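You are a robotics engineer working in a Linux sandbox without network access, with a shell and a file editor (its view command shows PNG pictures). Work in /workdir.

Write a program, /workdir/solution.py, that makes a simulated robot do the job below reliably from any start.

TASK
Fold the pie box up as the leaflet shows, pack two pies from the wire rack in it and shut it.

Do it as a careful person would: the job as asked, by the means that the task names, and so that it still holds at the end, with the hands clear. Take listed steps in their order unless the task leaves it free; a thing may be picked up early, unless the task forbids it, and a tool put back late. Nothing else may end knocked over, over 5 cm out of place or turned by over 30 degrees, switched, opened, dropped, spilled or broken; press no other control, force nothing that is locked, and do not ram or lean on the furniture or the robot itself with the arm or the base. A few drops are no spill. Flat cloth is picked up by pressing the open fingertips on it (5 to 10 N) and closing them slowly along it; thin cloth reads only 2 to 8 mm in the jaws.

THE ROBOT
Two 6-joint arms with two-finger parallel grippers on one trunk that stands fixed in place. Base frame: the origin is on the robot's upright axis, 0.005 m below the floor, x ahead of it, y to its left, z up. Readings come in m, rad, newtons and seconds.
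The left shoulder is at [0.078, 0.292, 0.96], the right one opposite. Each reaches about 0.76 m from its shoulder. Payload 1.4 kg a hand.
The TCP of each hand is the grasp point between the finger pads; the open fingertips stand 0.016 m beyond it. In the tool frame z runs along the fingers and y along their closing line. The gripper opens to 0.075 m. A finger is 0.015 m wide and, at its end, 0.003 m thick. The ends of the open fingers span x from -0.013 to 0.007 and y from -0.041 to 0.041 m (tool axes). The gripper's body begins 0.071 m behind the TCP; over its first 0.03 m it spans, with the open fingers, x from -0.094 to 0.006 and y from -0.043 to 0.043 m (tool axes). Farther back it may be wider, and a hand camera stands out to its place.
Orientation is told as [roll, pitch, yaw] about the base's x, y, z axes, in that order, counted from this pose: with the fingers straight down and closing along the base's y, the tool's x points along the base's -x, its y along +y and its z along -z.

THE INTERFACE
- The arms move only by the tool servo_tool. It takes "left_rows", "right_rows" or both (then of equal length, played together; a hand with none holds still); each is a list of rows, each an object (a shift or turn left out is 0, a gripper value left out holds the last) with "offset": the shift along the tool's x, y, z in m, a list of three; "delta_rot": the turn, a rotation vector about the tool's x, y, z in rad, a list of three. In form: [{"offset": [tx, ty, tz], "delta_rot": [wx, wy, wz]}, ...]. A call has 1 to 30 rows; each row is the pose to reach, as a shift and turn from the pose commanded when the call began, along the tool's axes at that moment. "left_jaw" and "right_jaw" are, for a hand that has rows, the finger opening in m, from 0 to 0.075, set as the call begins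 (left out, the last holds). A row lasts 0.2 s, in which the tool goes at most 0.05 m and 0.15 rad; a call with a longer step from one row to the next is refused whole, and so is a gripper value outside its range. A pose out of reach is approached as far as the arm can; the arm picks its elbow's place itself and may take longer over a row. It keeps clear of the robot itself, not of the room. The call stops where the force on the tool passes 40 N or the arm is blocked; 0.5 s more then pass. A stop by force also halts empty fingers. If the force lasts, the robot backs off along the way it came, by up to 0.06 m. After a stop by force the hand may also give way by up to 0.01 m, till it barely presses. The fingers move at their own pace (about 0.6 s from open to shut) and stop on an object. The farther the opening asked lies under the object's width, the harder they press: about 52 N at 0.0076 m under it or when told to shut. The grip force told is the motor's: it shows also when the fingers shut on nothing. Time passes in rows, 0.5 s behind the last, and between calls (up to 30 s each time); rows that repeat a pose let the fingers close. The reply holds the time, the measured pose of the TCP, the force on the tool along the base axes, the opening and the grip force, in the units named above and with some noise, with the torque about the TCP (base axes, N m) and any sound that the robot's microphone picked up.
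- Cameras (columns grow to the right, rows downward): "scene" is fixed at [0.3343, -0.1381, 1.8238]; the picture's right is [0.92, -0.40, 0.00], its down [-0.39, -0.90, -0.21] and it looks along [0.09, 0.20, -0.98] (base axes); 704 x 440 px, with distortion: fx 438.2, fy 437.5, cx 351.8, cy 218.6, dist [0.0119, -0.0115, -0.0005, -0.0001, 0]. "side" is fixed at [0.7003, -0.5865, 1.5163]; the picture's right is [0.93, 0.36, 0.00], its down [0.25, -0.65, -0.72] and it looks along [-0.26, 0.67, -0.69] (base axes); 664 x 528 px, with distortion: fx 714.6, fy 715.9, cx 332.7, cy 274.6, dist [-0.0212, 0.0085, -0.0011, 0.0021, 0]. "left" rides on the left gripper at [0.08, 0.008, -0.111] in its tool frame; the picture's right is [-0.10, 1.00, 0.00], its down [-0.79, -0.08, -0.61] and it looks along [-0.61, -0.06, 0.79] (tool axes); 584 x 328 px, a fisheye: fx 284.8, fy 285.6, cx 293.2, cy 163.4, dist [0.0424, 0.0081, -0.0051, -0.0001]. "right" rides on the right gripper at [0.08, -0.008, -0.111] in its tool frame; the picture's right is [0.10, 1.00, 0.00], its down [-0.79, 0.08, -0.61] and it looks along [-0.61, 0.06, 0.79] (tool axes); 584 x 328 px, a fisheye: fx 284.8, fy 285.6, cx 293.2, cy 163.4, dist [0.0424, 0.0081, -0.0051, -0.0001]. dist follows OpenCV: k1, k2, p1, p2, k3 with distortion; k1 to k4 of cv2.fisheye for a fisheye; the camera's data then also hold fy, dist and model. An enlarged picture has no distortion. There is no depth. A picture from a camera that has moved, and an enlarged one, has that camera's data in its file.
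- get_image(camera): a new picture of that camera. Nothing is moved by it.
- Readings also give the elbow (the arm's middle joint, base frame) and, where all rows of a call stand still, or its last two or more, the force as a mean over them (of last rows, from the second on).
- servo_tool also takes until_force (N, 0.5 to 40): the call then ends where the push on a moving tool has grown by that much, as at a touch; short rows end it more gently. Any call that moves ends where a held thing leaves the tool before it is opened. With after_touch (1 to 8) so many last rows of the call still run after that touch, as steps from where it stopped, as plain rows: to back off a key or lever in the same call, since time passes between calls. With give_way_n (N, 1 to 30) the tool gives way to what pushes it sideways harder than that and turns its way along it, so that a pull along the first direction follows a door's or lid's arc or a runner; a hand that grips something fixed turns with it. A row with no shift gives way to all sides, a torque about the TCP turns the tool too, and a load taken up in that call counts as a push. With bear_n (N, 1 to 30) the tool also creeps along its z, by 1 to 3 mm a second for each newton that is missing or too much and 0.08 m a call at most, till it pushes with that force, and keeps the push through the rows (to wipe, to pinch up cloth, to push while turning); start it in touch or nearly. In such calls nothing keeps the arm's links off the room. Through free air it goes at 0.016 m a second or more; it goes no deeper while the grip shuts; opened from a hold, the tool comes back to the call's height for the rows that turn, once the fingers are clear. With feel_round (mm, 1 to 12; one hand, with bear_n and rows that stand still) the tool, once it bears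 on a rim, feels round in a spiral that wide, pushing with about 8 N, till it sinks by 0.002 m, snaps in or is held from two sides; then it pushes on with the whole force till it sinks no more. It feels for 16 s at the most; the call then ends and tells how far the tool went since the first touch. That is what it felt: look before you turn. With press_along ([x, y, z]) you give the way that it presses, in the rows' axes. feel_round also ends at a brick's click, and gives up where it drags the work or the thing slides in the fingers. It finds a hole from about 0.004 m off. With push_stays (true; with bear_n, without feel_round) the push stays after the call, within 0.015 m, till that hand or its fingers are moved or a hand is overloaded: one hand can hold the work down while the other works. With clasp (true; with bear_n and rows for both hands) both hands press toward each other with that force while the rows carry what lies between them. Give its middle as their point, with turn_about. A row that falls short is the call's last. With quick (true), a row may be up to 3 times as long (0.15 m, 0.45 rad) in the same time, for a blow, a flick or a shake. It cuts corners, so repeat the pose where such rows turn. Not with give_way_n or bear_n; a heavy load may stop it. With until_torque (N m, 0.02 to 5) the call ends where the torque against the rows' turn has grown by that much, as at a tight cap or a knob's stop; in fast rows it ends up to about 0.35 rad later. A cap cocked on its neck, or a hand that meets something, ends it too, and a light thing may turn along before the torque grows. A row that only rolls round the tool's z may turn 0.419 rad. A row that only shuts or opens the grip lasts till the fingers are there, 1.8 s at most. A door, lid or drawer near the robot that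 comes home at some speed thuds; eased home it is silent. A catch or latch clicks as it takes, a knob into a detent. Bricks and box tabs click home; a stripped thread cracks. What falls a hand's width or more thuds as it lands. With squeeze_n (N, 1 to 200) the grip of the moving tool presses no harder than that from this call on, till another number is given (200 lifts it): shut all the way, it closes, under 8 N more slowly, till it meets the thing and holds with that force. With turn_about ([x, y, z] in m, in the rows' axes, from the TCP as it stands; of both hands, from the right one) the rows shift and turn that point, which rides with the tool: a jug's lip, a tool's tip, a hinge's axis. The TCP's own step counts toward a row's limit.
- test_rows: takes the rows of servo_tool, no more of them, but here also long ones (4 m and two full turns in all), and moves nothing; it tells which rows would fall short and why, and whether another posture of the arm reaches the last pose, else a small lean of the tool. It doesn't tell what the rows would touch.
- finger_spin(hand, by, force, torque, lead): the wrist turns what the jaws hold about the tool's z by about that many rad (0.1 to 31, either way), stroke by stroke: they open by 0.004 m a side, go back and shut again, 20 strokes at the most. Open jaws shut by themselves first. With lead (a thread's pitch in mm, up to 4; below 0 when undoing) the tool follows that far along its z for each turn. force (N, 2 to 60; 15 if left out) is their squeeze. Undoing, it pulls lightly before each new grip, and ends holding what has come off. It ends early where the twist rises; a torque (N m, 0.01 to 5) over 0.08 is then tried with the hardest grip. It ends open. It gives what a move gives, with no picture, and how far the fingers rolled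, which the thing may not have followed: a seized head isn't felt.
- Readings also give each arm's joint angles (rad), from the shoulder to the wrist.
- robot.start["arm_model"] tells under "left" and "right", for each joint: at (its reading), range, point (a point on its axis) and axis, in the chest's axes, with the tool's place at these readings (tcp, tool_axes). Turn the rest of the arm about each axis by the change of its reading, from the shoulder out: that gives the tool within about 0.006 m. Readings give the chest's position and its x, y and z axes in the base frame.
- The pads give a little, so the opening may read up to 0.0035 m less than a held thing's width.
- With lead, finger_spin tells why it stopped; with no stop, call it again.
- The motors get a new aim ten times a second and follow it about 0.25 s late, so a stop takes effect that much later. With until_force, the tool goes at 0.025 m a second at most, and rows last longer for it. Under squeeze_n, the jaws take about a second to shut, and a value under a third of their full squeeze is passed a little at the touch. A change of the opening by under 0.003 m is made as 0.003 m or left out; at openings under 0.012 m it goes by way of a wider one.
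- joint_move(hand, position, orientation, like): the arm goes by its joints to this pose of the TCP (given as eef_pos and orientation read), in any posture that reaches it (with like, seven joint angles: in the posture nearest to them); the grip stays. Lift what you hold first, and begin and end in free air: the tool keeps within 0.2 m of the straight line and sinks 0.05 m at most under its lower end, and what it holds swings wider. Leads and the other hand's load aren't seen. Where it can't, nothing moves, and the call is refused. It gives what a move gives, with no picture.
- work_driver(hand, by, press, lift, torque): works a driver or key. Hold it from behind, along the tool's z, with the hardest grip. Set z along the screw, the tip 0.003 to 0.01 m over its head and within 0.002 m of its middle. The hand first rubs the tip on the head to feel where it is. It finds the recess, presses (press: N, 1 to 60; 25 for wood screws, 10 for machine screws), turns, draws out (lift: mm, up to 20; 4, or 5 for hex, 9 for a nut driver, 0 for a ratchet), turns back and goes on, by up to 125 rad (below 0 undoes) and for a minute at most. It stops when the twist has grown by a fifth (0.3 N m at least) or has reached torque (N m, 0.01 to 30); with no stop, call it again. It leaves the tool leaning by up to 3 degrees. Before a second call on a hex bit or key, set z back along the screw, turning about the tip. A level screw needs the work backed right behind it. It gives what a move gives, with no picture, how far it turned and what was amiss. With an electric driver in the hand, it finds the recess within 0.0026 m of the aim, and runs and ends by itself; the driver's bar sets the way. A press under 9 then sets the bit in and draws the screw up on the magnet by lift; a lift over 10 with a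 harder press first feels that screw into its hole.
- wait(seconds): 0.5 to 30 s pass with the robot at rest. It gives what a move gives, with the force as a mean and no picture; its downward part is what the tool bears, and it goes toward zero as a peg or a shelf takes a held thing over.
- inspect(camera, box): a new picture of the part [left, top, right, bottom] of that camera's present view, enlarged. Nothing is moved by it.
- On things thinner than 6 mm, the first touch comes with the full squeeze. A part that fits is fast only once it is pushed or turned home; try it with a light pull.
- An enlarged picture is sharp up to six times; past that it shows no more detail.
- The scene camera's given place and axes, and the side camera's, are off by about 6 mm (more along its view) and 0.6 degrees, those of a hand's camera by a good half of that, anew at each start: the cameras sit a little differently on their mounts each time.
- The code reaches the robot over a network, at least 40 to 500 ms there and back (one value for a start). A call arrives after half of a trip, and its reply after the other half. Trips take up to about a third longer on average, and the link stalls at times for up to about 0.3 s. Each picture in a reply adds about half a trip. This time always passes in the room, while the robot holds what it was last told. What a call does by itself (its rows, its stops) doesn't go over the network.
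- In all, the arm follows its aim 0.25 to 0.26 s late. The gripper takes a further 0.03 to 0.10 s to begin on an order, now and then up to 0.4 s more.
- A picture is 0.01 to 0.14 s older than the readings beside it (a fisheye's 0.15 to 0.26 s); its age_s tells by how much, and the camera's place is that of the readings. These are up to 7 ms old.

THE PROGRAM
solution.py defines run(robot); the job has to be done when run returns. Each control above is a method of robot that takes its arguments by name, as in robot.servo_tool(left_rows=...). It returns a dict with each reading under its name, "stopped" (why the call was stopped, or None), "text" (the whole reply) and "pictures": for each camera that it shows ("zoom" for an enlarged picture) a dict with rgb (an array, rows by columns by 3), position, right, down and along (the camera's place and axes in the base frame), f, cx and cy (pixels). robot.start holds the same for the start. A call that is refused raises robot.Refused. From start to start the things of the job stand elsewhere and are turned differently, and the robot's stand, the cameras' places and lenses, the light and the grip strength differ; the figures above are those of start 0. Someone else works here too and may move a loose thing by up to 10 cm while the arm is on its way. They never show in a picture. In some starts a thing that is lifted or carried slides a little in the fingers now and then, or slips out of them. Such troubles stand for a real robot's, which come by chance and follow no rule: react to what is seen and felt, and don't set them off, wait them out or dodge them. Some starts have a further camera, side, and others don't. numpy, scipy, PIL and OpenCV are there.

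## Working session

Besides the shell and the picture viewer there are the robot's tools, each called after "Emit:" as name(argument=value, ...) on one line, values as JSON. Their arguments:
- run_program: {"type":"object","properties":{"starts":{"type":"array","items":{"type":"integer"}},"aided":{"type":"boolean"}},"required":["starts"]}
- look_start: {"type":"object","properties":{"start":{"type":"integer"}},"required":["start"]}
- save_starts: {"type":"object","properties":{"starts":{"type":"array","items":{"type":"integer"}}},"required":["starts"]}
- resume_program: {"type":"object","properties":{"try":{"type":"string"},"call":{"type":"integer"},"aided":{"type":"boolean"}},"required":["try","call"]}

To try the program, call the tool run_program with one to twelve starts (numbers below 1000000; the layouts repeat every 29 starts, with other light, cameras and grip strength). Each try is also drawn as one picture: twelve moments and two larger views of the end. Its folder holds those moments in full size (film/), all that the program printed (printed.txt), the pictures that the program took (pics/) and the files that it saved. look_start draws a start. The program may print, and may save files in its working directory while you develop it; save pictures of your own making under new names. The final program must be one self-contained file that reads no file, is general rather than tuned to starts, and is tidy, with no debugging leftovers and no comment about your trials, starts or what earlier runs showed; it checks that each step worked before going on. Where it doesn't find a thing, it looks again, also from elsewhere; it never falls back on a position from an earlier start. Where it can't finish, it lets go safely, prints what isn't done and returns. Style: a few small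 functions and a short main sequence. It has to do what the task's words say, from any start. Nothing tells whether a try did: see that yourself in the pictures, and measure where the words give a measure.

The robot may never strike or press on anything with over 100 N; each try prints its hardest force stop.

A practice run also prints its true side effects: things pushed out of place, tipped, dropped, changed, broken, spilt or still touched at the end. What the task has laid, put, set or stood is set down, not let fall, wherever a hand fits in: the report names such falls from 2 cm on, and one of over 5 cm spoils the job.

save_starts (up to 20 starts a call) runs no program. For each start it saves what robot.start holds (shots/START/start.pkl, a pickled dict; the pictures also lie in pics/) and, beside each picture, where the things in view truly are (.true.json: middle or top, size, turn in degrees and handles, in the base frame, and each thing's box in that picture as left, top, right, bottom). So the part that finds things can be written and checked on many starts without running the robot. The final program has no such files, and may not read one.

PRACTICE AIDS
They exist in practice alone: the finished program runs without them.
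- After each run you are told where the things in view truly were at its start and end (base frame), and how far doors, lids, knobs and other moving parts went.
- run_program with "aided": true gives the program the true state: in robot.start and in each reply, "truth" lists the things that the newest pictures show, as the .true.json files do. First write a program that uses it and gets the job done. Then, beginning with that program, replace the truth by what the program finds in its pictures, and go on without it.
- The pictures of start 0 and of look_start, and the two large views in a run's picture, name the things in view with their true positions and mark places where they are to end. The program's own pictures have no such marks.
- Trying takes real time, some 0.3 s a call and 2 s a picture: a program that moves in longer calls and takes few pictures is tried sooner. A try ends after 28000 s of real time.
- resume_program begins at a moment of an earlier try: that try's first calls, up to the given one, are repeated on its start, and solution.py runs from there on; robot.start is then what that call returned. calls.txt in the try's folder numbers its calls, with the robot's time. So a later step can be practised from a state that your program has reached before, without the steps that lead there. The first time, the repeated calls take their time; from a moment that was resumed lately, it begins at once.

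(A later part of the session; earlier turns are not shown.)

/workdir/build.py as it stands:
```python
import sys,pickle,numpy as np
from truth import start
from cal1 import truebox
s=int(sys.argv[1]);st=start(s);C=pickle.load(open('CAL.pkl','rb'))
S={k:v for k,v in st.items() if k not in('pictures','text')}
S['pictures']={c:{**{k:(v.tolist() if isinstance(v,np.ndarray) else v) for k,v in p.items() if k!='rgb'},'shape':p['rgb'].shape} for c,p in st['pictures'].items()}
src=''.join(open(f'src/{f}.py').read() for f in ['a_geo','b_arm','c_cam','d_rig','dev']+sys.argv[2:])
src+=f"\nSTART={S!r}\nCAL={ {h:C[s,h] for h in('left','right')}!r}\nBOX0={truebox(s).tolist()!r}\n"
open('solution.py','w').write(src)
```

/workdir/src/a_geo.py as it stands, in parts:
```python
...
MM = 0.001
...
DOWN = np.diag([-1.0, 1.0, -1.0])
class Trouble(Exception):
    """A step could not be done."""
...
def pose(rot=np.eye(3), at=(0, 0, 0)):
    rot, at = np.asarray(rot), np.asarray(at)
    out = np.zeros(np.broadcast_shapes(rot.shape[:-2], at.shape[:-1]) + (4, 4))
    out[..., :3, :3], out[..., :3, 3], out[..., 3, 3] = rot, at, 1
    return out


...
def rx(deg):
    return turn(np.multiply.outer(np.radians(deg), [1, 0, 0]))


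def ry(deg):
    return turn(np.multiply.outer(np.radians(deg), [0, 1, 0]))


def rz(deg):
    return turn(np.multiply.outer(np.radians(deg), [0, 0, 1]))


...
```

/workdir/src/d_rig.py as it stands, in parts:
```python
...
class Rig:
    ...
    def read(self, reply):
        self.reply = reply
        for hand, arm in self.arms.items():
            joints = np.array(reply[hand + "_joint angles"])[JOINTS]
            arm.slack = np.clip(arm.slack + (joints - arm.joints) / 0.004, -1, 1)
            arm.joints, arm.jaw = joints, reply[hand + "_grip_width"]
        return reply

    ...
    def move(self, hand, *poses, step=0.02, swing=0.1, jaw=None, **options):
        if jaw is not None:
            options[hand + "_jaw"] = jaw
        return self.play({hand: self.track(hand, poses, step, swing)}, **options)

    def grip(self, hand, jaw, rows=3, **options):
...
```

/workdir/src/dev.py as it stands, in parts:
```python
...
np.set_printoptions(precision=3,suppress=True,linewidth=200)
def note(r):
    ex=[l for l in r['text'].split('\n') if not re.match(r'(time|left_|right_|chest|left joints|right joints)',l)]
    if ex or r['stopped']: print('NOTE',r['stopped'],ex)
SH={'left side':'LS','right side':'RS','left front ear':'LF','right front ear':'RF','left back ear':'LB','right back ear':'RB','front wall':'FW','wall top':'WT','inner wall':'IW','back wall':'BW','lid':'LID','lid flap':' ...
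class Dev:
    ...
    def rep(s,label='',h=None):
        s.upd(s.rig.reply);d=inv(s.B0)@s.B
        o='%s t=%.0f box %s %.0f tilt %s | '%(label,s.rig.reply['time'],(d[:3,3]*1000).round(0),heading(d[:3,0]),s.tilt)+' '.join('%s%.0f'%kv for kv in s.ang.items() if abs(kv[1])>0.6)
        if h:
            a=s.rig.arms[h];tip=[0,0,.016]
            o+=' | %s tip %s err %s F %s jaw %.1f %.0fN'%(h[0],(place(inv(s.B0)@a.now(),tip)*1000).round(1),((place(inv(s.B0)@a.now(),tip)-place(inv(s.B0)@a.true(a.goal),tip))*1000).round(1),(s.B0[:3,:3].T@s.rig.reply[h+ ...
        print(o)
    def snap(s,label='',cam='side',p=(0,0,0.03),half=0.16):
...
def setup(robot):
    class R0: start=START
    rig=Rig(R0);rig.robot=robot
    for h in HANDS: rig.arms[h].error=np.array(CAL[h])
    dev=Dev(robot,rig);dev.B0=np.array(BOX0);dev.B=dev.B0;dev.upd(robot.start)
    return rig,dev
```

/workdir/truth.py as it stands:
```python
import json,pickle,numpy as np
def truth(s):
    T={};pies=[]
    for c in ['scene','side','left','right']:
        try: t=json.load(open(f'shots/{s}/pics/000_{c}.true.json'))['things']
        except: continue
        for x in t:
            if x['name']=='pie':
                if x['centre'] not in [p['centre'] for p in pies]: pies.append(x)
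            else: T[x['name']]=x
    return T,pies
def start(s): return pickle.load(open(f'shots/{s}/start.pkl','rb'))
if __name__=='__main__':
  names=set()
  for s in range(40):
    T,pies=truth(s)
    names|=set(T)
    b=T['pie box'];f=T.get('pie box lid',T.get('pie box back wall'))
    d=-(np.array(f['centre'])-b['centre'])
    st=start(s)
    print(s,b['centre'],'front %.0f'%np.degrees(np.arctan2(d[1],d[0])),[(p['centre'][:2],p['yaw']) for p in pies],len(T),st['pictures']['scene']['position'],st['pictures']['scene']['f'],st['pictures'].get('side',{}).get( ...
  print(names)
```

View /workdir/v/s.jpg

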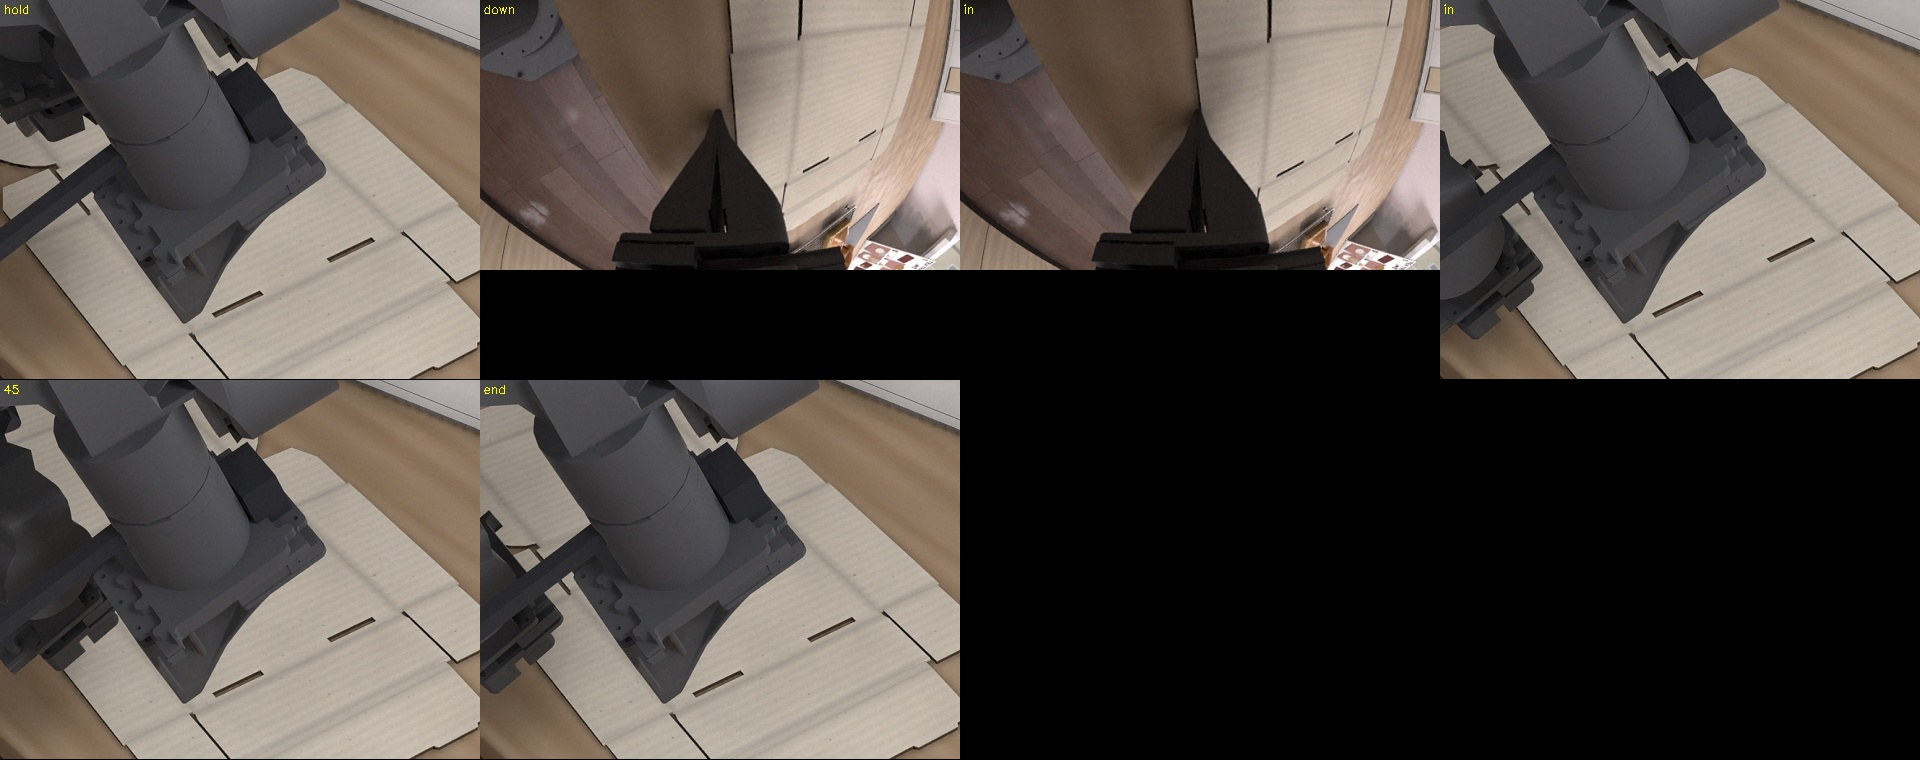

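```bash
cd /workdir; python3 - <<'E'
s=open('src/dev.py').read()
s=s.replace("def note(r):","_LOG=[]\ndef print(*a):\n    _LOG.append(' '.join(map(str,a)));open('log.txt','w').write('\\n'.join(_LOG)+'\\n')\ndef note(r):")
s=s.replace("print('NOTE',r['stopped'],ex)","print('NOTE',r['stopped'],ex)\n    if 'out of reach' in r['text']: raise Trouble('short')")
open('src/dev.py','w').write(s)
E
cat > last.sh <<'E'
d=$(ls -dt runs/*/ | head -1); echo $d; cut -c1-230 $d/log.txt | sed 's/\. /  /g; s/\.\]/]/g; s/  */ /g; s/\[ /[/g; s/-0 /0 /g; s/ tilt 0//'; [ -f $d/snaps.jpg ] && cp $d/snaps.jpg v/s.jpg; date
E
cat > src/t.py <<'E'
def run(robot):
    rig,dev=setup(robot);B=dev.B0
    def P(R,p,pt=(0,0,16)): return B@pose(R@DOWN,np.array(p)*MM)@pose(at=-np.array(pt)*MM)
    Rr=rz(10)@ry(-25)
    rig.move('left',P(Rr,(-55,0,120),(-5.5,0,16)),P(Rr,(-55,0,15),(-5.5,0,16)),jaw=0.0)
    for z in(4,0,-4,-8,-12):
        rig.move('left',P(Rr,(-55,0,z),(-5.5,0,16)),step=0.002);dev.rep('z%d'%z,'left')
    Rl=rx(30)@rz(180);h='right'
    X=40
    rig.move(h,P(Rl,(X+100,-300,150)),P(Rl,(X,-142,20)),jaw=0)
    for z in(0,-4,-8):
        rig.move(h,P(Rl,(X,-142,z)),step=0.003);dev.rep('z%d'%z,h)
    for y in(-134,-130,-126):
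        rig.move(h,P(Rl,(X,y,-5)),step=0.002);dev.rep('y%d'%y,h)
    dev.snap('in',h)
    for a,r in[(5,45),(12,45),(20,45),(30,44),(45,42)]:
        rig.move(h,P(Rl,(X,-81.5-r*np.cos(np.radians(a)),r*np.sin(np.radians(a))-3)),step=0.002);dev.rep('a%d'%a,h)
    dev.snap('45',h)
    rig.move(h,P(Rl,(X,-150,15)),step=0.005);dev.rep('off')
    rig.grip(h,0,rows=20);dev.rep('wait')
    for a in (60,90,110):
        rig.move(h,*[P(rx(30-max(b-50,0))@rz(180),(X,-81.5-38*np.cos(np.radians(b))-4*np.sin(np.radians(b)),38*np.sin(np.radians(b))-4*np.cos(np.radians(b)))) for b in range(10,a+1,10)],step=0.005);dev.rep('a%d'%a,h)
        rig.move(h,P(Rl,(X,-145,15)),step=0.008);dev.rep('off')
    rig.grip(h,0,rows=30);dev.rep('wait')
    dev.snap('end',h)
    dev.snap('end')
E
python3 build.py 7 t
```

```text
(no output)
```

Emit:
run_program(starts=[7], aided=true)

```text
start 7: the program crashed; ended at 50 s after 26 calls; force stops 0; side effects: pie box is still touched; picture: runs/008_start7/film.png
truly, at the start (base frame, m): pie box middle [0.481, 0.089, 0.723], turned 31.0 degrees; pie middle [0.607, -0.192, 0.749], turned -133.0 degrees; pie box inside top [0.481, 0.09, 0.725], turned 31.0 degrees; pie middle [0.671, -0.132, 0.75], turned -140.0 degrees; pie box left back ear middle [0.341, 0.113, 0.723], turned to 0.0 degrees (shut 90.0, open 0.0); pie box left lid wing middle [0.302, 0.198, 0.723], turned to 0.0 degrees (shut 90.0, open 0.0); pie box left side middle [0.39, 0.033, 0.723], turned to 0.0 degrees (shut 90.0, open 0.0); pie box back wall middle [0.432, 0.169, 0.723], turned to -0.0 degrees (shut 90.0, open 0.0); pie box lid middle [0.385, 0.246, 0.723], turned to 0.0 degrees (shut 90.0, open 0.0); pie box lid flap middle [0.341, 0.318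, 0.723], turned to 0.0 degrees (shut 90.0, open 0.0); pie box left front ear middle [0.44, -0.048, 0.723], turned to -0.0 degrees (shut 90.0, open 0.0); pie box right lid wing middle [0.466, 0.298, 0.723], turned to 0.0 degrees (shut 90.0, open 0.0); pie box right back ear middle [0.524, 0.225, 0.723], turned to 0.0 degrees (shut 90.0, open 0.0); pie box front wall middle [0.531, 0.008, 0.723], turned to -0.0 degrees (shut 90.0, open 0.0); pie box right side middle [0.573, 0.144, 0.723], turned to -0.0 degrees (shut 90.0, open 0.0); pie box wall top middle [0.546, -0.017, 0.723], turned to -0.0 degrees (shut 90.0, open 0.0)
truly, at the end (base frame, m): pie box middle [0.485, 0.087, 0.723], turned 31.0 degrees; pie middle [0.607, -0.192, 0.749], turned -133.0 degrees; pie box inside top [0.484, 0.089, 0.725], turned 31.0 degrees; pie middle [0.671, -0.132, 0.75], turned -140.0 degrees; pie box back wall middle [0.435, 0.168, 0.723], turned to 0.0 degrees (shut 90.0, open 0.0); pie box left side middle [0.393, 0.031, 0.723], turned to 0.0 degrees (shut 90.0, open 0.0); pie box left front ear middle [0.443, -0.05, 0.723], turned to -0.0 degrees (shut 90.0, open 0.0); pie box left back ear middle [0.344, 0.112, 0.723], turned to 0.0 degrees (shut 90.0, open 0.0); pie box right back ear middle [0.527, 0.224, 0.723], turned to 0.0 degrees (shut 90.0, open 0.0); pie box lid middle [0.388, 0.245, 0.723], turned to -0.0 degrees (shut 90.0, open 0.0); pie box front wall middle [0.534, 0.007, 0.723], turned to -0.0 degrees (shut 90.0, open 0.0); pie box right side middle [0.576, 0.143, 0.723], turned to 0.0 degrees (shut 90.0, open 0.0); pie box wall top middle [0.549, -0.018, 0.723], turned to -0.0 degrees (shut 90.0, open 0.0); pie box left lid wing middle [0.305, 0.197, 0.723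], turned to 0.0 degrees (shut 90.0, open 0.0); pie box right lid wing middle [0.469, 0.297, 0.723], turned to 0.0 degrees (shut 90.0, open 0.0); pie box inner wall middle [0.564, -0.042, 0.723], turned to 0.0 degrees (shut 90.0, open 0.0)
truly, parts that move: pie box left back ear turns from 90 (shut) to 0 (open) degrees: 0 at the start, 0 to 0 on the way, 0 at the end; pie box left lid wing turns from 90 (shut) to 0 (open) degrees: 0 at the start, 0 to 0 on the way, 0 at the end; pie box left side turns from 90 (shut) to 0 (open) degrees: 0 at the start, 0 to 0 on the way, 0 at the end; pie box back wall turns from 90 (shut) to 0 (open) degrees: -0 at the start, -0 to -0 on the way, 0 at the end; pie box lid turns from 90 (shut) to 0 (open) degrees: 0 at the start, 0 to 0 on the way, -0 at the end; pie box lid flap turns from 90 (shut) to 0 (open) degrees: 0 at the start, 0 to 0 on the way, 0 at the end; pie box left front ear turns from 90 (shut) to 0 (open) degrees: -0 at the start, -0 to -0 on the way, -0 at the end; pie box right lid wing turns from 90 (shut) to 0 (open) degrees: 0 at the start, 0 to 0 on the way, 0 at the end
Traceback (most recent call last):
  File "solution.py", line 345, in run
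    rig.move(h,*[P(rx(30-max(b-50,0))@rz(180),(X,-81.5-38*np.cos(np.radians(b))-4*np.sin(np.radians(b)),38*np.sin(np.radians(b))-4*np.cos(np.radians(b)))) for b in range(10,a+1,10)],step=0.005);dev.rep('a%d'%a,h)
    ~~~~~~~~^^^^^^^^^^^^^^^^^^^^^^^^^^^^^^^^^^^^^^^^^^^^^^^^^^^^^^^^^^^^^^^^^^^^^^^^^^^^^^^^^^^^^^^^^^^^^^^^^^^^^^^^^^^^^^^^^^^^^^^^^^^^^^^^^^^^^^^^^^^^^^^^^^^^^^^^^^^^^^^^^^^^^^^^^^^^^^^^^^^^^
  File "solution.py", line 273, in move
    return self.play({hand: self.track(hand, poses, step, swing)}, **options)
           ~~~~~~~~~^^^^^^^^^^^^^^^^^^^^^^^^^^^^^^^^^^^^^^^^^^^^^^^^^^^^^^^^^
  File "solution.py", line 258, in play
    note(reply)
    ~~~~^^^^^^^
  File "solution.py", line 291, in note
    if 'out of reach' in r['text']: raise Trouble('short')
                                    ^^^^^^^^^^^^^^^^^^^^^^
<run_path>.Trouble: short
```

```bash
cd /workdir; sh last.sh
```

```text
runs/008_start7/
z4 t=6 box [-1 0 0] 0 | | l tip [-59.4 -0.7 4 ] err [0.5 0.1 2.3] F [0 0 3] jaw 0.0 40N
z0 t=6 box [-1 0 0] 0 | | l tip [-58.5 -1.4 2.2] err [1.4 -0.5 4.5] F [-1 1 5] jaw 0.0 40N
z-4 t=8 box [0 1 0] 0 | | l tip [-59 -0.9 1.7] err [0.9 0 8 ] F [-6 -4 6] jaw 0.0 41N
z-8 t=8 box [1 0 0] 0 | | l tip [-57.7 0.2 1.9] err [2.2 1.1 12.2] F [-6 -6 8] jaw 0.0 40N
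z-12 t=10 box [1 0 0] 0 | | l tip [-58.5 -0.2 1.4] err [1.5 0.6 15.7] F [-4 -4 12] jaw 0.0 41N
z0 t=20 box [1 1 0] 0 | | r tip [40.1 -141.5 0.6] err [0.2 0.5 0.6] F [1 -2 2] jaw 0.0 38N
z-4 t=21 box [1 1 0] 0 | | r tip [40.2 -141.2 -1.5] err [0.2 0.8 2.5] F [1 -2 4] jaw 0.0 38N
z-8 t=22 box [1 1 0] 0 | | r tip [40.7 -141.1 -2.5] err [0.8 0.9 5.4] F [1 -5 8] jaw 0.0 38N
y-134 t=23 box [1 1 0] 0 | | r tip [38.2 -134.6 -0.9] err [-1.8 -0.6 4 ] F [0 -4 4] jaw 0.0 38N
y-130 t=24 box [1 1 0] 0 | | r tip [38.4 -135 -2.4] err [-1.6 -5 2.6] F [0 -6 6] jaw 0.0 38N
y-126 t=25 box [1 1 0] 0 | | r tip [38.5 -134.8 -2.3] err [-1.4 -8.8 2.7] F [0 -10 9] jaw 0.0 37N
a5 t=26 box [1 1 0] 0 | | r tip [38.1 -128 1.5] err [-1.9 -1.7 0.6] F [-2 5 -3] jaw 0.0 38N
a12 t=28 box [1 1 0] 0 | | r tip [38.1 -126.3 5.4] err [-1.9 -0.8 -0.9] F [0 -1 -3] jaw 0.0 38N
a20 t=29 box [1 1 0] 0 | | r tip [38 -124 12.1] err [-1.9 -0.2 -0.3] F [-1 -1 -2] jaw 0.0 38N
a30 t=30 box [2 2 0] 0 | | r tip [38.4 -120.1 19.1] err [-1.5 -0.5 0.1] F [-1 0 -3] jaw 0.0 38N
a45 t=32 box [2 2 0] 0 | | r tip [38.3 -111.8 26.4] err [-1.6 -0.6 -0.4] F [0 0 -2] jaw 0.0 38N
off t=34 box [2 2 0] 0 | 
wait t=39 box [2 2 0] 0 | 
a60 t=43 box [3 1 0] 0 | | r tip [38.2 -104.1 33.4] err [-1.8 -0.2 2.5] F [0 -7 2] jaw 0.0 38N
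off t=45 box [3 1 0] 0 | 
NOTE None ['right hand out of reach, approached as far as the arm can: row 22 (row 22: the arm would meet the other arm; short by 0.007 m and 0.14 rad)', 'the right forearm leant on something, up to 5 N']
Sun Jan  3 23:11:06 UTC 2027
```

View /workdir/v/s.jpg

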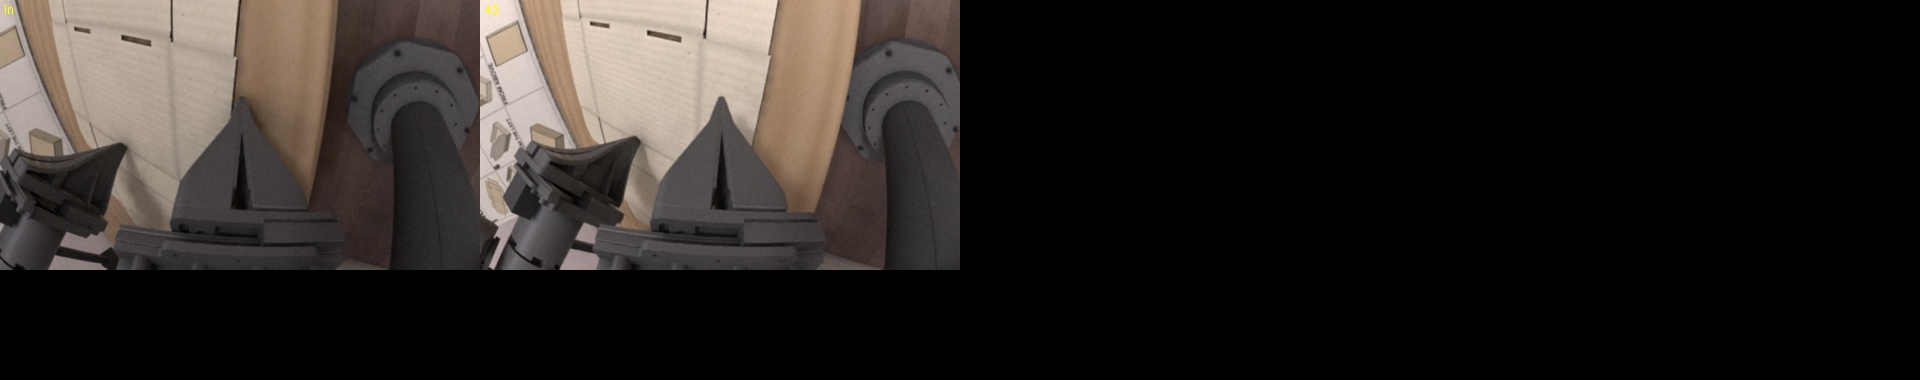

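```bash
cd /workdir; cat >> src/dev.py <<'E'
def run(robot):
    import traceback
    try: main(robot)
    except Exception as e: print('EXC',repr(e),[(f.name,f.lineno) for f in traceback.extract_tb(e.__traceback__)])
E
cat > src/t.py <<'E'
def main(robot):
    rig,dev=setup(robot);B=dev.B0
    def P(R,p,pt=(0,0,16)): return B@pose(R@DOWN,np.array(p)*MM)@pose(at=-np.array(pt)*MM)
    h='left'
    # tool +y finger = inside (A)
    rig.move(h,P(rx(2.5),(0,-105,60)),P(rx(2.5),(0,-105,10)),jaw=0.068)
    rig.move(h,P(rx(2.5),(0,-105,-4)),step=0.003);dev.rep('down',h)
    dev.snap('down',h)
    rig.grip(h,0.0,rows=8,squeeze_n=5);dev.rep('squeeze',h)
    dev.snap('sq',h)
    g=rig.arms[h].jaw*500
    for a in(6,12,20,30,40):
        rig.move(h,P(rx(a),(0,-105+g,-5),(0,g,16)),step=0.003,swing=0.03);dev.rep('roll%d'%a,h)
    dev.snap('roll',h);dev.snap('roll')
    rig.grip(h,0.075,rows=8);dev.rep('open',h)
    rig.move(h,P(rx(40),(0,-112+g,10),(0,g,16)),step=0.003,swing=0.03);dev.rep('off',h)
    rig.grip(h,0.075,rows=25);dev.rep('wait',h)
    dev.snap('end',h)
E
python3 build.py 7 t
```

```text
(no output)
```

Emit:
run_program(starts=[7], aided=true)

```text
start 7: the program ran to its end; ended at 30 s after 16 calls; force stops 0; side effects: none; picture: runs/009_start7/film.png
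truly, at the start (base frame, m): pie box middle [0.481, 0.089, 0.723], turned 31.0 degrees; pie middle [0.607, -0.192, 0.749], turned -133.0 degrees; pie box inside top [0.481, 0.09, 0.725], turned 31.0 degrees; pie middle [0.671, -0.132, 0.75], turned -140.0 degrees; pie box left back ear middle [0.341, 0.113, 0.723], turned to 0.0 degrees (shut 90.0, open 0.0); pie box left lid wing middle [0.302, 0.198, 0.723], turned to 0.0 degrees (shut 90.0, open 0.0); pie box left side middle [0.39, 0.033, 0.723], turned to 0.0 degrees (shut 90.0, open 0.0); pie box back wall middle [0.432, 0.169, 0.723], turned to -0.0 degrees (shut 90.0, open 0.0); pie box lid middle [0.385, 0.246, 0.723], turned to 0.0 degrees (shut 90.0, open 0.0); pie box lid flap middle [0.341, 0.318, 0.723], turned to 0.0 degrees (shut 90.0, open 0.0); pie box left front ear middle [0.44, -0.048, 0.723], turned to -0.0 degrees (shut 90.0, open 0.0); pie box right lid wing middle [0.466, 0.298, 0.723], turned to 0.0 degrees (shut 90.0, open 0.0); pie box right back ear middle [0.524, 0.225, 0.723], turned to 0.0 degrees (shut 90.0, open 0.0); pie box front wall middle [0.531, 0.008, 0.723], turned to -0.0 degrees (shut 90.0, open 0.0); pie box right side middle [0.573, 0.144, 0.723], turned to -0.0 degrees (shut 90.0, open 0.0); pie box wall top middle [0.546, -0.017, 0.723], turned to -0.0 degrees (shut 90.0, open 0.0)
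truly, at the end (base frame, m): pie box middle [0.49, 0.096, 0.723], turned 32.0 degrees; pie middle [0.607, -0.192, 0.749], turned -133.0 degrees; pie box inside top [0.489, 0.098, 0.725], turned 32.0 degrees; pie middle [0.671, -0.132, 0.75], turned -140.0 degrees; pie box left side middle [0.399, 0.04, 0.723], turned to -0.0 degrees (shut 90.0, open 0.0); pie box left front ear middle [0.45, -0.041, 0.723], turned to 0.1 degrees (shut 90.0, open 0.0); pie box left back ear middle [0.349, 0.12, 0.723], turned to 0.2 degrees (shut 90.0, open 0.0); pie box front wall middle [0.54, 0.016, 0.723], turned to 0.0 degrees (shut 90.0, open 0.0); pie box back wall middle [0.44, 0.177, 0.723], turned to -0.0 degrees (shut 90.0, open 0.0); pie box wall top middle [0.556, -0.008, 0.723], turned to 0.0 degrees (shut 90.0, open 0.0); pie box inner wall middle [0.571, -0.033, 0.723], turned to 0.0 degrees (shut 90.0, open 0.0); pie box left lid wing middle [0.309, 0.204, 0.723], turned to 0.0 degrees (shut 90.0, open 0.0); pie box lid middle [0.392, 0.253, 0.723], turned to 0.0 degrees (shut 90.0, open 0.0); pie box right side middle [0.581, 0.153, 0.723], turned to 0.0 degrees (shut 90.0, open 0.0); pie box right front ear middle [0.631, 0.073, 0.723], turned to 0.0 degrees (shut 90.0, open 0.0); pie box right back ear middle [0.531, 0.233, 0.723], turned to 0.0 degrees (shut 90.0, open 0.0)
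truly, parts that move: pie box left back ear turns from 90 (shut) to 0 (open) degrees: 0 at the start, 0 to 0.2 on the way, 0.2 at the end; pie box left lid wing turns from 90 (shut) to 0 (open) degrees: 0 at the start, 0 to 0 on the way, 0 at the end; pie box left side turns from 90 (shut) to 0 (open) degrees: 0 at the start, 0 to 0 on the way, -0 at the end; pie box back wall turns from 90 (shut) to 0 (open) degrees: -0 at the start, -0 to -0 on the way, -0 at the end; pie box lid turns from 90 (shut) to 0 (open) degrees: 0 at the start, 0 to 0 on the way, 0 at the end; pie box lid flap turns from 90 (shut) to 0 (open) degrees: 0 at the start, 0 to 0 on the way, 0 at the end; pie box left front ear turns from 90 (shut) to 0 (open) degrees: -0 at the start, -0 to 0.1 on the way, 0.1 at the end; pie box right lid wing turns from 90 (shut) to 0 (open) degrees: 0 at the start, 0 to 0 on the way, 0 at the end
```

```bash
cd /workdir; sh last.sh
```

```text
runs/009_start7/
down t=5 box [-1 0 0] 0 | | l tip [0.3 -104.2 -1.2] err [0.3 0.8 2.8] F [-4 -1 3] jaw 68.0 0N
squeeze t=12 box [-2 21 0] 2 | | l tip [0.1 -108.4 -1.1] err [0.2 -3.4 2.9] F [-4 -2 3] jaw 0.0 18N
roll6 t=13 box [-1 21 0] 2 | | l tip [-0.3 -105.2 -1.7] err [-0.2 -0.2 3.3] F [11 3 -1] jaw 0.0 18N
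roll12 t=15 box [-1 21 0] 2 | | l tip [0.9 -103.8 -0.8] err [1 1.2 4.2] F [13 3 -2] jaw 0.0 18N
roll20 t=16 box [-1 21 0] 2 | | l tip [0.7 -104.3 -0.9] err [0.8 0.7 4.1] F [6 0 -0] jaw 0.0 18N
roll30 t=18 box [-2 22 0] 2 | | l tip [1.6 -102.9 0.7] err [1.6 2.1 5.7] F [3 2 1] jaw 0.0 18N
roll40 t=20 box [-3 22 0] 2 | | l tip [1.7 -102.9 0.8] err [1.8 2.1 5.9] F [-6 1 4] jaw 0.0 19N
open t=23 box [-3 21 0] 2 | | l tip [1.1 -83.3 26.9] err [1.1 21.6 31.9] F [-1 3 7] jaw 74.2 0N
off t=25 box [-2 11 0] 1 | | l tip [1 -97.9 23.2] err [1 14.1 13.2] F [7 3 -1] jaw 74.5 0N
wait t=30 box [-2 11 0] 1 | | l tip [1 -97.9 23.2] err [1 14.1 13.2] F [3 3 -0] jaw 74.9 0N
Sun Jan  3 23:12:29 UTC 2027
```

View /workdir/v/s.jpg

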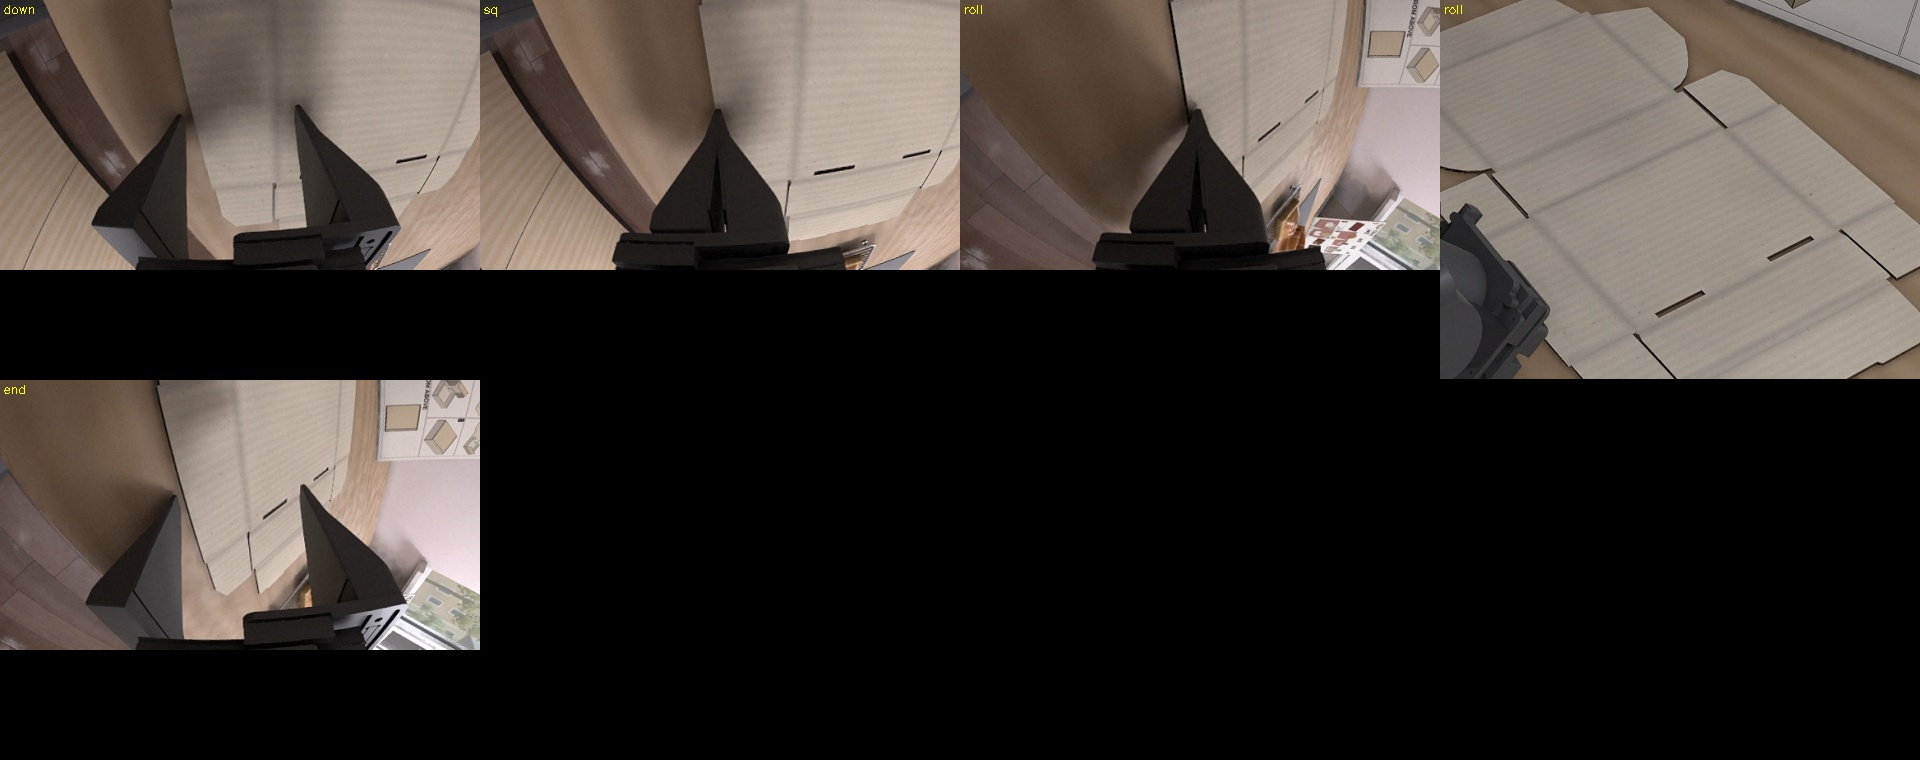

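```bash
cd /workdir; cat > src/t.py <<'E'
def main(robot):
    rig,dev=setup(robot);B=dev.B0
    def P(R,p,pt=(0,0,16)): return B@pose(R@DOWN,np.array(p)*MM)@pose(at=-np.array(pt)*MM)
    h='left'
    Y=-105.5
    rig.move(h,P(rx(1.5),(0,Y,60)),P(rx(1.5),(0,Y,10)),jaw=0.068)
    rig.move(h,P(rx(1.5),(0,Y,-10)),step=0.003);dev.rep('down',h)
    for j in(62,59,56):
        rig.grip(h,j*MM);dev.rep('jaw%d'%j,h)
    dev.snap('sq',h)
    g=28
    for a in(4,10,16,24,32,40):
        rig.move(h,P(rx(-a),(0,Y+g,-8),(0,g,16)),step=0.003,swing=0.03,jaw=0.056 if a<15 else 0.053);dev.rep('roll%d'%a,h)
        if a==10: dev.snap('roll',h)
    dev.snap('roll',h);dev.snap('roll')
    rig.move(h,P(rx(-40),(0,Y+g,-8),(0,32,16)),jaw=0.064,step=0.002);dev.rep('open',h)
    rig.grip(h,0.064,rows=25);dev.rep('wait',h)
E
python3 build.py 7 t
```

```text
(no output)
```

Emit:
run_program(starts=[7], aided=true)

```text
start 7: the program ran to its end; ended at 15 s after 11 calls; force stops 0; side effects: pie box is still touched; picture: runs/010_start7/film.png
truly, at the start (base frame, m): pie box middle [0.481, 0.089, 0.723], turned 31.0 degrees; pie middle [0.607, -0.192, 0.749], turned -133.0 degrees; pie box inside top [0.481, 0.09, 0.725], turned 31.0 degrees; pie middle [0.671, -0.132, 0.75], turned -140.0 degrees; pie box left back ear middle [0.341, 0.113, 0.723], turned to 0.0 degrees (shut 90.0, open 0.0); pie box left lid wing middle [0.302, 0.198, 0.723], turned to 0.0 degrees (shut 90.0, open 0.0); pie box left side middle [0.39, 0.033, 0.723], turned to 0.0 degrees (shut 90.0, open 0.0); pie box back wall middle [0.432, 0.169, 0.723], turned to -0.0 degrees (shut 90.0, open 0.0); pie box lid middle [0.385, 0.246, 0.723], turned to 0.0 degrees (shut 90.0, open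 0.0); pie box lid flap middle [0.341, 0.318, 0.723], turned to 0.0 degrees (shut 90.0, open 0.0); pie box left front ear middle [0.44, -0.048, 0.723], turned to -0.0 degrees (shut 90.0, open 0.0); pie box right lid wing middle [0.466, 0.298, 0.723], turned to 0.0 degrees (shut 90.0, open 0.0); pie box right back ear middle [0.524, 0.225, 0.723], turned to 0.0 degrees (shut 90.0, open 0.0); pie box front wall middle [0.531, 0.008, 0.723], turned to -0.0 degrees (shut 90.0, open 0.0); pie box right side middle [0.573, 0.144, 0.723], turned to -0.0 degrees (shut 90.0, open 0.0); pie box wall top middle [0.546, -0.017, 0.723], turned to -0.0 degrees (shut 90.0, open 0.0)
truly, at the end (base frame, m): pie box middle [0.482, 0.088, 0.723], turned 31.0 degrees; pie middle [0.607, -0.192, 0.749], turned -133.0 degrees; pie box inside top [0.481, 0.09, 0.725], turned 31.0 degrees; pie middle [0.671, -0.132, 0.75], turned -140.0 degrees; pie box left side middle [0.391, 0.033, 0.724], turned to 0.8 degrees (shut 90.0, open 0.0); pie box left front ear middle [0.44, -0.048, 0.724], turned to 0.0 degrees (shut 90.0, open 0.0); pie box left back ear middle [0.341, 0.113, 0.724], turned to 0.0 degrees (shut 90.0, open 0.0); pie box front wall middle [0.531, 0.008, 0.723], turned to 0.0 degrees (shut 90.0, open 0.0); pie box back wall middle [0.432, 0.169, 0.723], turned to 0.0 degrees (shut 90.0, open 0.0); pie box wall top middle [0.546, -0.017, 0.723], turned to -0.0 degrees (shut 90.0, open 0.0); pie box inner wall middle [0.561, -0.041, 0.723], turned to -0.0 degrees (shut 90.0, open 0.0); pie box left lid wing middle [0.302, 0.198, 0.723], turned to 0.0 degrees (shut 90.0, open 0.0); pie box right side middle [0.573, 0.144, 0.723], turned to 0.0 degrees (shut 90.0, open 0.0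); pie box lid middle [0.386, 0.246, 0.723], turned to -0.0 degrees (shut 90.0, open 0.0); pie box right front ear middle [0.623, 0.063, 0.723], turned to 0.0 degrees (shut 90.0, open 0.0); pie box right back ear middle [0.524, 0.225, 0.723], turned to 0.0 degrees (shut 90.0, open 0.0)
truly, parts that move: pie box left back ear turns from 90 (shut) to 0 (open) degrees: 0 at the start, 0 to 0 on the way, 0 at the end; pie box left lid wing turns from 90 (shut) to 0 (open) degrees: 0 at the start, 0 to 0 on the way, 0 at the end; pie box left side turns from 90 (shut) to 0 (open) degrees: 0 at the start, 0 to 0.8 on the way, 0.8 at the end; pie box back wall turns from 90 (shut) to 0 (open) degrees: -0 at the start, -0 to -0 on the way, 0 at the end; pie box lid turns from 90 (shut) to 0 (open) degrees: 0 at the start, 0 to 0 on the way, -0 at the end; pie box lid flap turns from 90 (shut) to 0 (open) degrees: 0 at the start, 0 to 0 on the way, 0 at the end; pie box left front ear turns from 90 (shut) to 0 (open) degrees: -0 at the start, -0 to -0 on the way, 0 at the end; pie box right lid wing turns from 90 (shut) to 0 (open) degrees: 0 at the start, 0 to 0 on the way, 0 at the end
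```

```bash
cd /workdir; sh last.sh
```

```text
runs/010_start7/
down t=6 box [-1 0 0] 0 | | l tip [0.3 -103.5 -2.1] err [0.4 2 7.9] F [-2 0 5] jaw 68.0 0N
jaw62 t=7 box [0 -2 0] 0 | | l tip [0.1 -102.9 -2 ] err [0.2 2.6 7.9] F [-4 -1 4] jaw 61.9 0N
jaw59 t=8 box [0 -1 0] 0 | | l tip [1.1 -102.4 -2.1] err [1.1 3.1 7.9] F [3 2 4] jaw 59.4 3N
jaw56 t=9 box [0 1 0] 0 | | l tip [0.7 -103 -2.1] err [0.8 2.5 7.9] F [2 0 4] jaw 56.2 3N
roll4 t=11 box [0 1 0] 0 | LS1 | l tip [-0.1 -106 1.8] err [0 -0.6 7.8] F [-3 -2 2] jaw 55.4 0N
roll10 t=12 box [0 1 0] 0 | LS1 | l tip [-1.1 -108.5 6.3] err [-1 -3.4 9.5] F [-10 -5 5] jaw 55.4 0N
roll16 t=14 box [0 -1 0] 0 | LS1 | l tip [-2.5 -110.1 10.3] err [-2.4 -5.7 10.6] F [-11 -7 3] jaw 52.2 0N
roll24 t=15 box [1 0 0] 0 | LS1 | l tip [-4.3 -112.7 16.1] err [-4.3 -9.6 12.7] F [-8 -7 5] jaw 52.2 0N
EXC Trouble('out of reach [0.512 1.615 0.139 1.789 1.115 -0.601]') [('run', 326), ('main', 340), ('move', 273), ('track', 267)]
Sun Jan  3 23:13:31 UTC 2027
```

View /workdir/v/s.jpg

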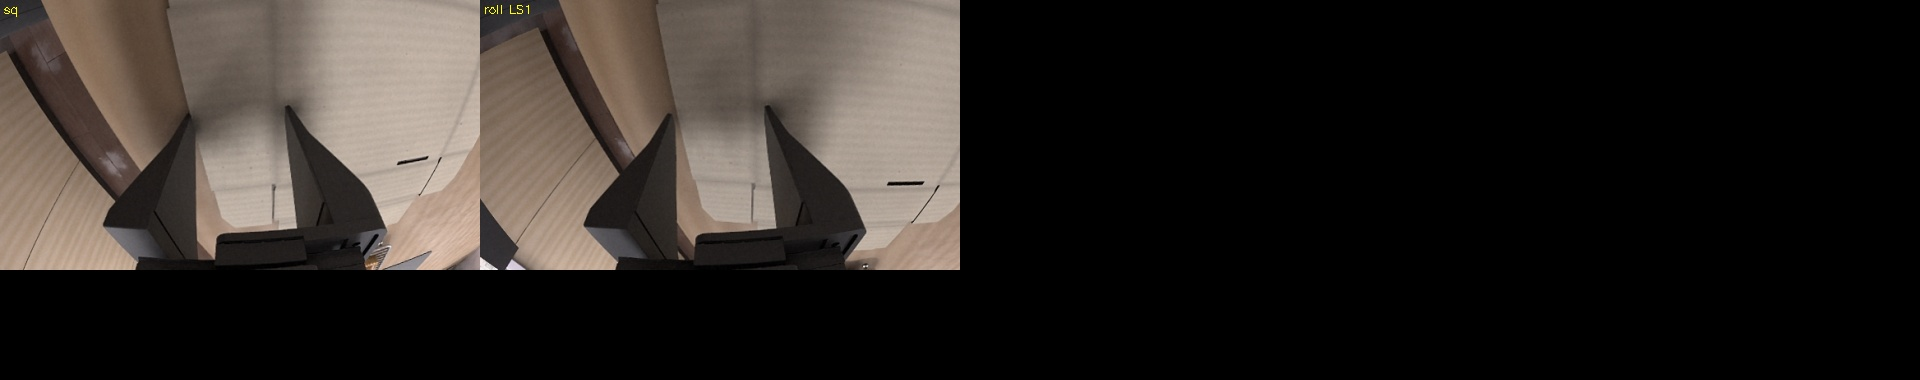

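```bash
cd /workdir; cat > src/t.py <<'E'
def main(robot):
    rig,dev=setup(robot);B=dev.B0
    def P(R,p,pt=(0,0,13.5)): return B@pose(R@DOWN,np.array(p)*MM)@pose(at=-np.array(pt)*MM)
    h='left'
    Y=104
    rig.move(h,P(rx(-1),(0,Y,60)),P(rx(-1),(0,Y,10)),jaw=0.072)
    rig.move(h,P(rx(1),(0,Y,-22)),step=0.003);dev.rep('down',h)
    rig.grip(h,0.05,squeeze_n=4);dev.rep('jaw',h)
    dev.snap('sq',h)
    g=rig.arms[h].jaw*500
    for a in(5,10,16,24,32):
        rig.move(h,P(rx(a),(0,Y-g,-22),(0,-g,13.5)),step=0.003,swing=0.03);dev.rep('roll%d'%a,h)
        if a==10: dev.snap('roll',h)
    dev.snap('roll',h)
    rig.move(h,P(rx(32),(0,Y-g,8),(0,-g,13.5)),jaw=0.075,step=0.004,squeeze_n=200);dev.rep('open',h)
    rig.move(h,P(rx(32),(0,Y-g,80),(0,-g,13.5)));dev.rep('up',h)
    B=dev.B
    Rr=rz(10)@ry(-35)
    rig.move('left',P(Rr,(-60,20,100)),P(Rr,(-60,20,15)),jaw=0.0)
    rig.move('left',P(Rr,(-60,20,-15)),step=0.003);dev.rep('hold',h)
    Rl=rx(15)@rz(180);h='right';pt=(0,15,13.5)
    X=50
    rig.move(h,P(Rl,(X+100,-300,150)),P(Rl,(X,-142,20),pt),jaw=0.03)
    rig.move(h,P(Rl,(X,-142,-5),pt),step=0.003);dev.rep('down',h)
    for y in(-134,-126):
        rig.move(h,P(Rl,(X,y,-5),pt),step=0.002);dev.rep('y%d'%y,h)
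    dev.snap('in',h)
    for a,r in[(5,44),(12,44),(20,44),(30,43),(45,42)]:
        rig.move(h,P(Rl,(X,-81.5-r*np.cos(np.radians(a)),r*np.sin(np.radians(a))-3),pt),step=0.002);dev.rep('a%d'%a,h)
    dev.snap('45',h)
    rig.move(h,P(Rl,(X,-130,35),pt),P(Rl,(X,-130,65),pt),step=0.005);dev.rep('off')
    rig.grip(h,0.03,rows=30);dev.rep('wait')
    dev.snap('end')
E
python3 build.py 7 t
```

```text
(no output)
```

Emit:
run_program(starts=[7], aided=true)

```text
start 7: the program ran to its end; ended at 0 s after 0 calls; force stops 0; side effects: none; picture: runs/011_start7/film.png
truly, at the start (base frame, m): pie box middle [0.481, 0.089, 0.723], turned 31.0 degrees; pie middle [0.607, -0.192, 0.749], turned -133.0 degrees; pie box inside top [0.481, 0.09, 0.725], turned 31.0 degrees; pie middle [0.671, -0.132, 0.75], turned -140.0 degrees; pie box left back ear middle [0.341, 0.113, 0.723], turned to 0.0 degrees (shut 90.0, open 0.0); pie box left lid wing middle [0.302, 0.198, 0.723], turned to 0.0 degrees (shut 90.0, open 0.0); pie box left side middle [0.39, 0.033, 0.723], turned to 0.0 degrees (shut 90.0, open 0.0); pie box back wall middle [0.432, 0.169, 0.723], turned to -0.0 degrees (shut 90.0, open 0.0); pie box lid middle [0.385, 0.246, 0.723], turned to 0.0 degrees (shut 90.0, open 0.0); pie box lid flap middle [0.341, 0.318, 0.723], turned to 0.0 degrees (shut 90.0, open 0.0); pie box left front ear middle [0.44, -0.048, 0.723], turned to -0.0 degrees (shut 90.0, open 0.0); pie box right lid wing middle [0.466, 0.298, 0.723], turned to 0.0 degrees (shut 90.0, open 0.0); pie box right back ear middle [0.524, 0.225, 0.723], turned to 0.0 degrees (shut 90.0, open 0.0); pie box front wall middle [0.531, 0.008, 0.723], turned to -0.0 degrees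 (shut 90.0, open 0.0); pie box right side middle [0.573, 0.144, 0.723], turned to -0.0 degrees (shut 90.0, open 0.0); pie box wall top middle [0.546, -0.017, 0.723], turned to -0.0 degrees (shut 90.0, open 0.0)
truly, at the end (base frame, m): pie box middle [0.481, 0.089, 0.723], turned 31.0 degrees; pie middle [0.607, -0.192, 0.749], turned -133.0 degrees; pie box inside top [0.481, 0.09, 0.725], turned 31.0 degrees; pie middle [0.671, -0.132, 0.75], turned -140.0 degrees; pie box left back ear middle [0.341, 0.113, 0.723], turned to 0.0 degrees (shut 90.0, open 0.0); pie box left lid wing middle [0.302, 0.198, 0.723], turned to 0.0 degrees (shut 90.0, open 0.0); pie box left side middle [0.39, 0.033, 0.723], turned to 0.0 degrees (shut 90.0, open 0.0); pie box back wall middle [0.432, 0.169, 0.723], turned to -0.0 degrees (shut 90.0, open 0.0); pie box lid middle [0.385, 0.246, 0.723], turned to 0.0 degrees (shut 90.0, open 0.0); pie box lid flap middle [0.341, 0.318, 0.723], turned to 0.0 degrees (shut 90.0, open 0.0); pie box left front ear middle [0.44, -0.048, 0.723], turned to -0.0 degrees (shut 90.0, open 0.0); pie box right lid wing middle [0.466, 0.298, 0.723], turned to 0.0 degrees (shut 90.0, open 0.0); pie box right back ear middle [0.524, 0.225, 0.723], turned to 0.0 degrees (shut 90.0, open 0.0); pie box front wall middle [0.531, 0.008, 0.723], turned to -0.0 degrees (shut 90.0, open 0.0); pie box right side middle [0.573, 0.144, 0.723], turned to -0.0 degrees (shut 90.0, open 0.0); pie box wall top middle [0.546, -0.017, 0.723], turned to -0.0 degrees (shut 90.0, open 0.0)
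truly, parts that move: pie box left back ear turns from 90 (shut) to 0 (open) degrees: 0 at the start, 0 to 0 on the way, 0 at the end; pie box left lid wing turns from 90 (shut) to 0 (open) degrees: 0 at the start, 0 to 0 on the way, 0 at the end; pie box left side turns from 90 (shut) to 0 (open) degrees: 0 at the start, 0 to 0 on the way, 0 at the end; pie box back wall turns from 90 (shut) to 0 (open) degrees: -0 at the start, -0 to -0 on the way, -0 at the end; pie box lid turns from 90 (shut) to 0 (open) degrees: 0 at the start, 0 to 0 on the way, 0 at the end; pie box lid flap turns from 90 (shut) to 0 (open) degrees: 0 at the start, 0 to 0 on the way, 0 at the end; pie box left front ear turns from 90 (shut) to 0 (open) degrees: -0 at the start, -0 to -0 on the way, -0 at the end; pie box right lid wing turns from 90 (shut) to 0 (open) degrees: 0 at the start, 0 to 0 on the way, 0 at the end
```

```bash
cd /workdir; sh last.sh
```

```text
runs/011_start7/
EXC Trouble('out of reach [0.345 1.646 -0.24 1.846 1.588 -0.692]') [('run', 326), ('main', 333), ('move', 273), ('track', 267)]
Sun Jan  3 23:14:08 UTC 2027
```

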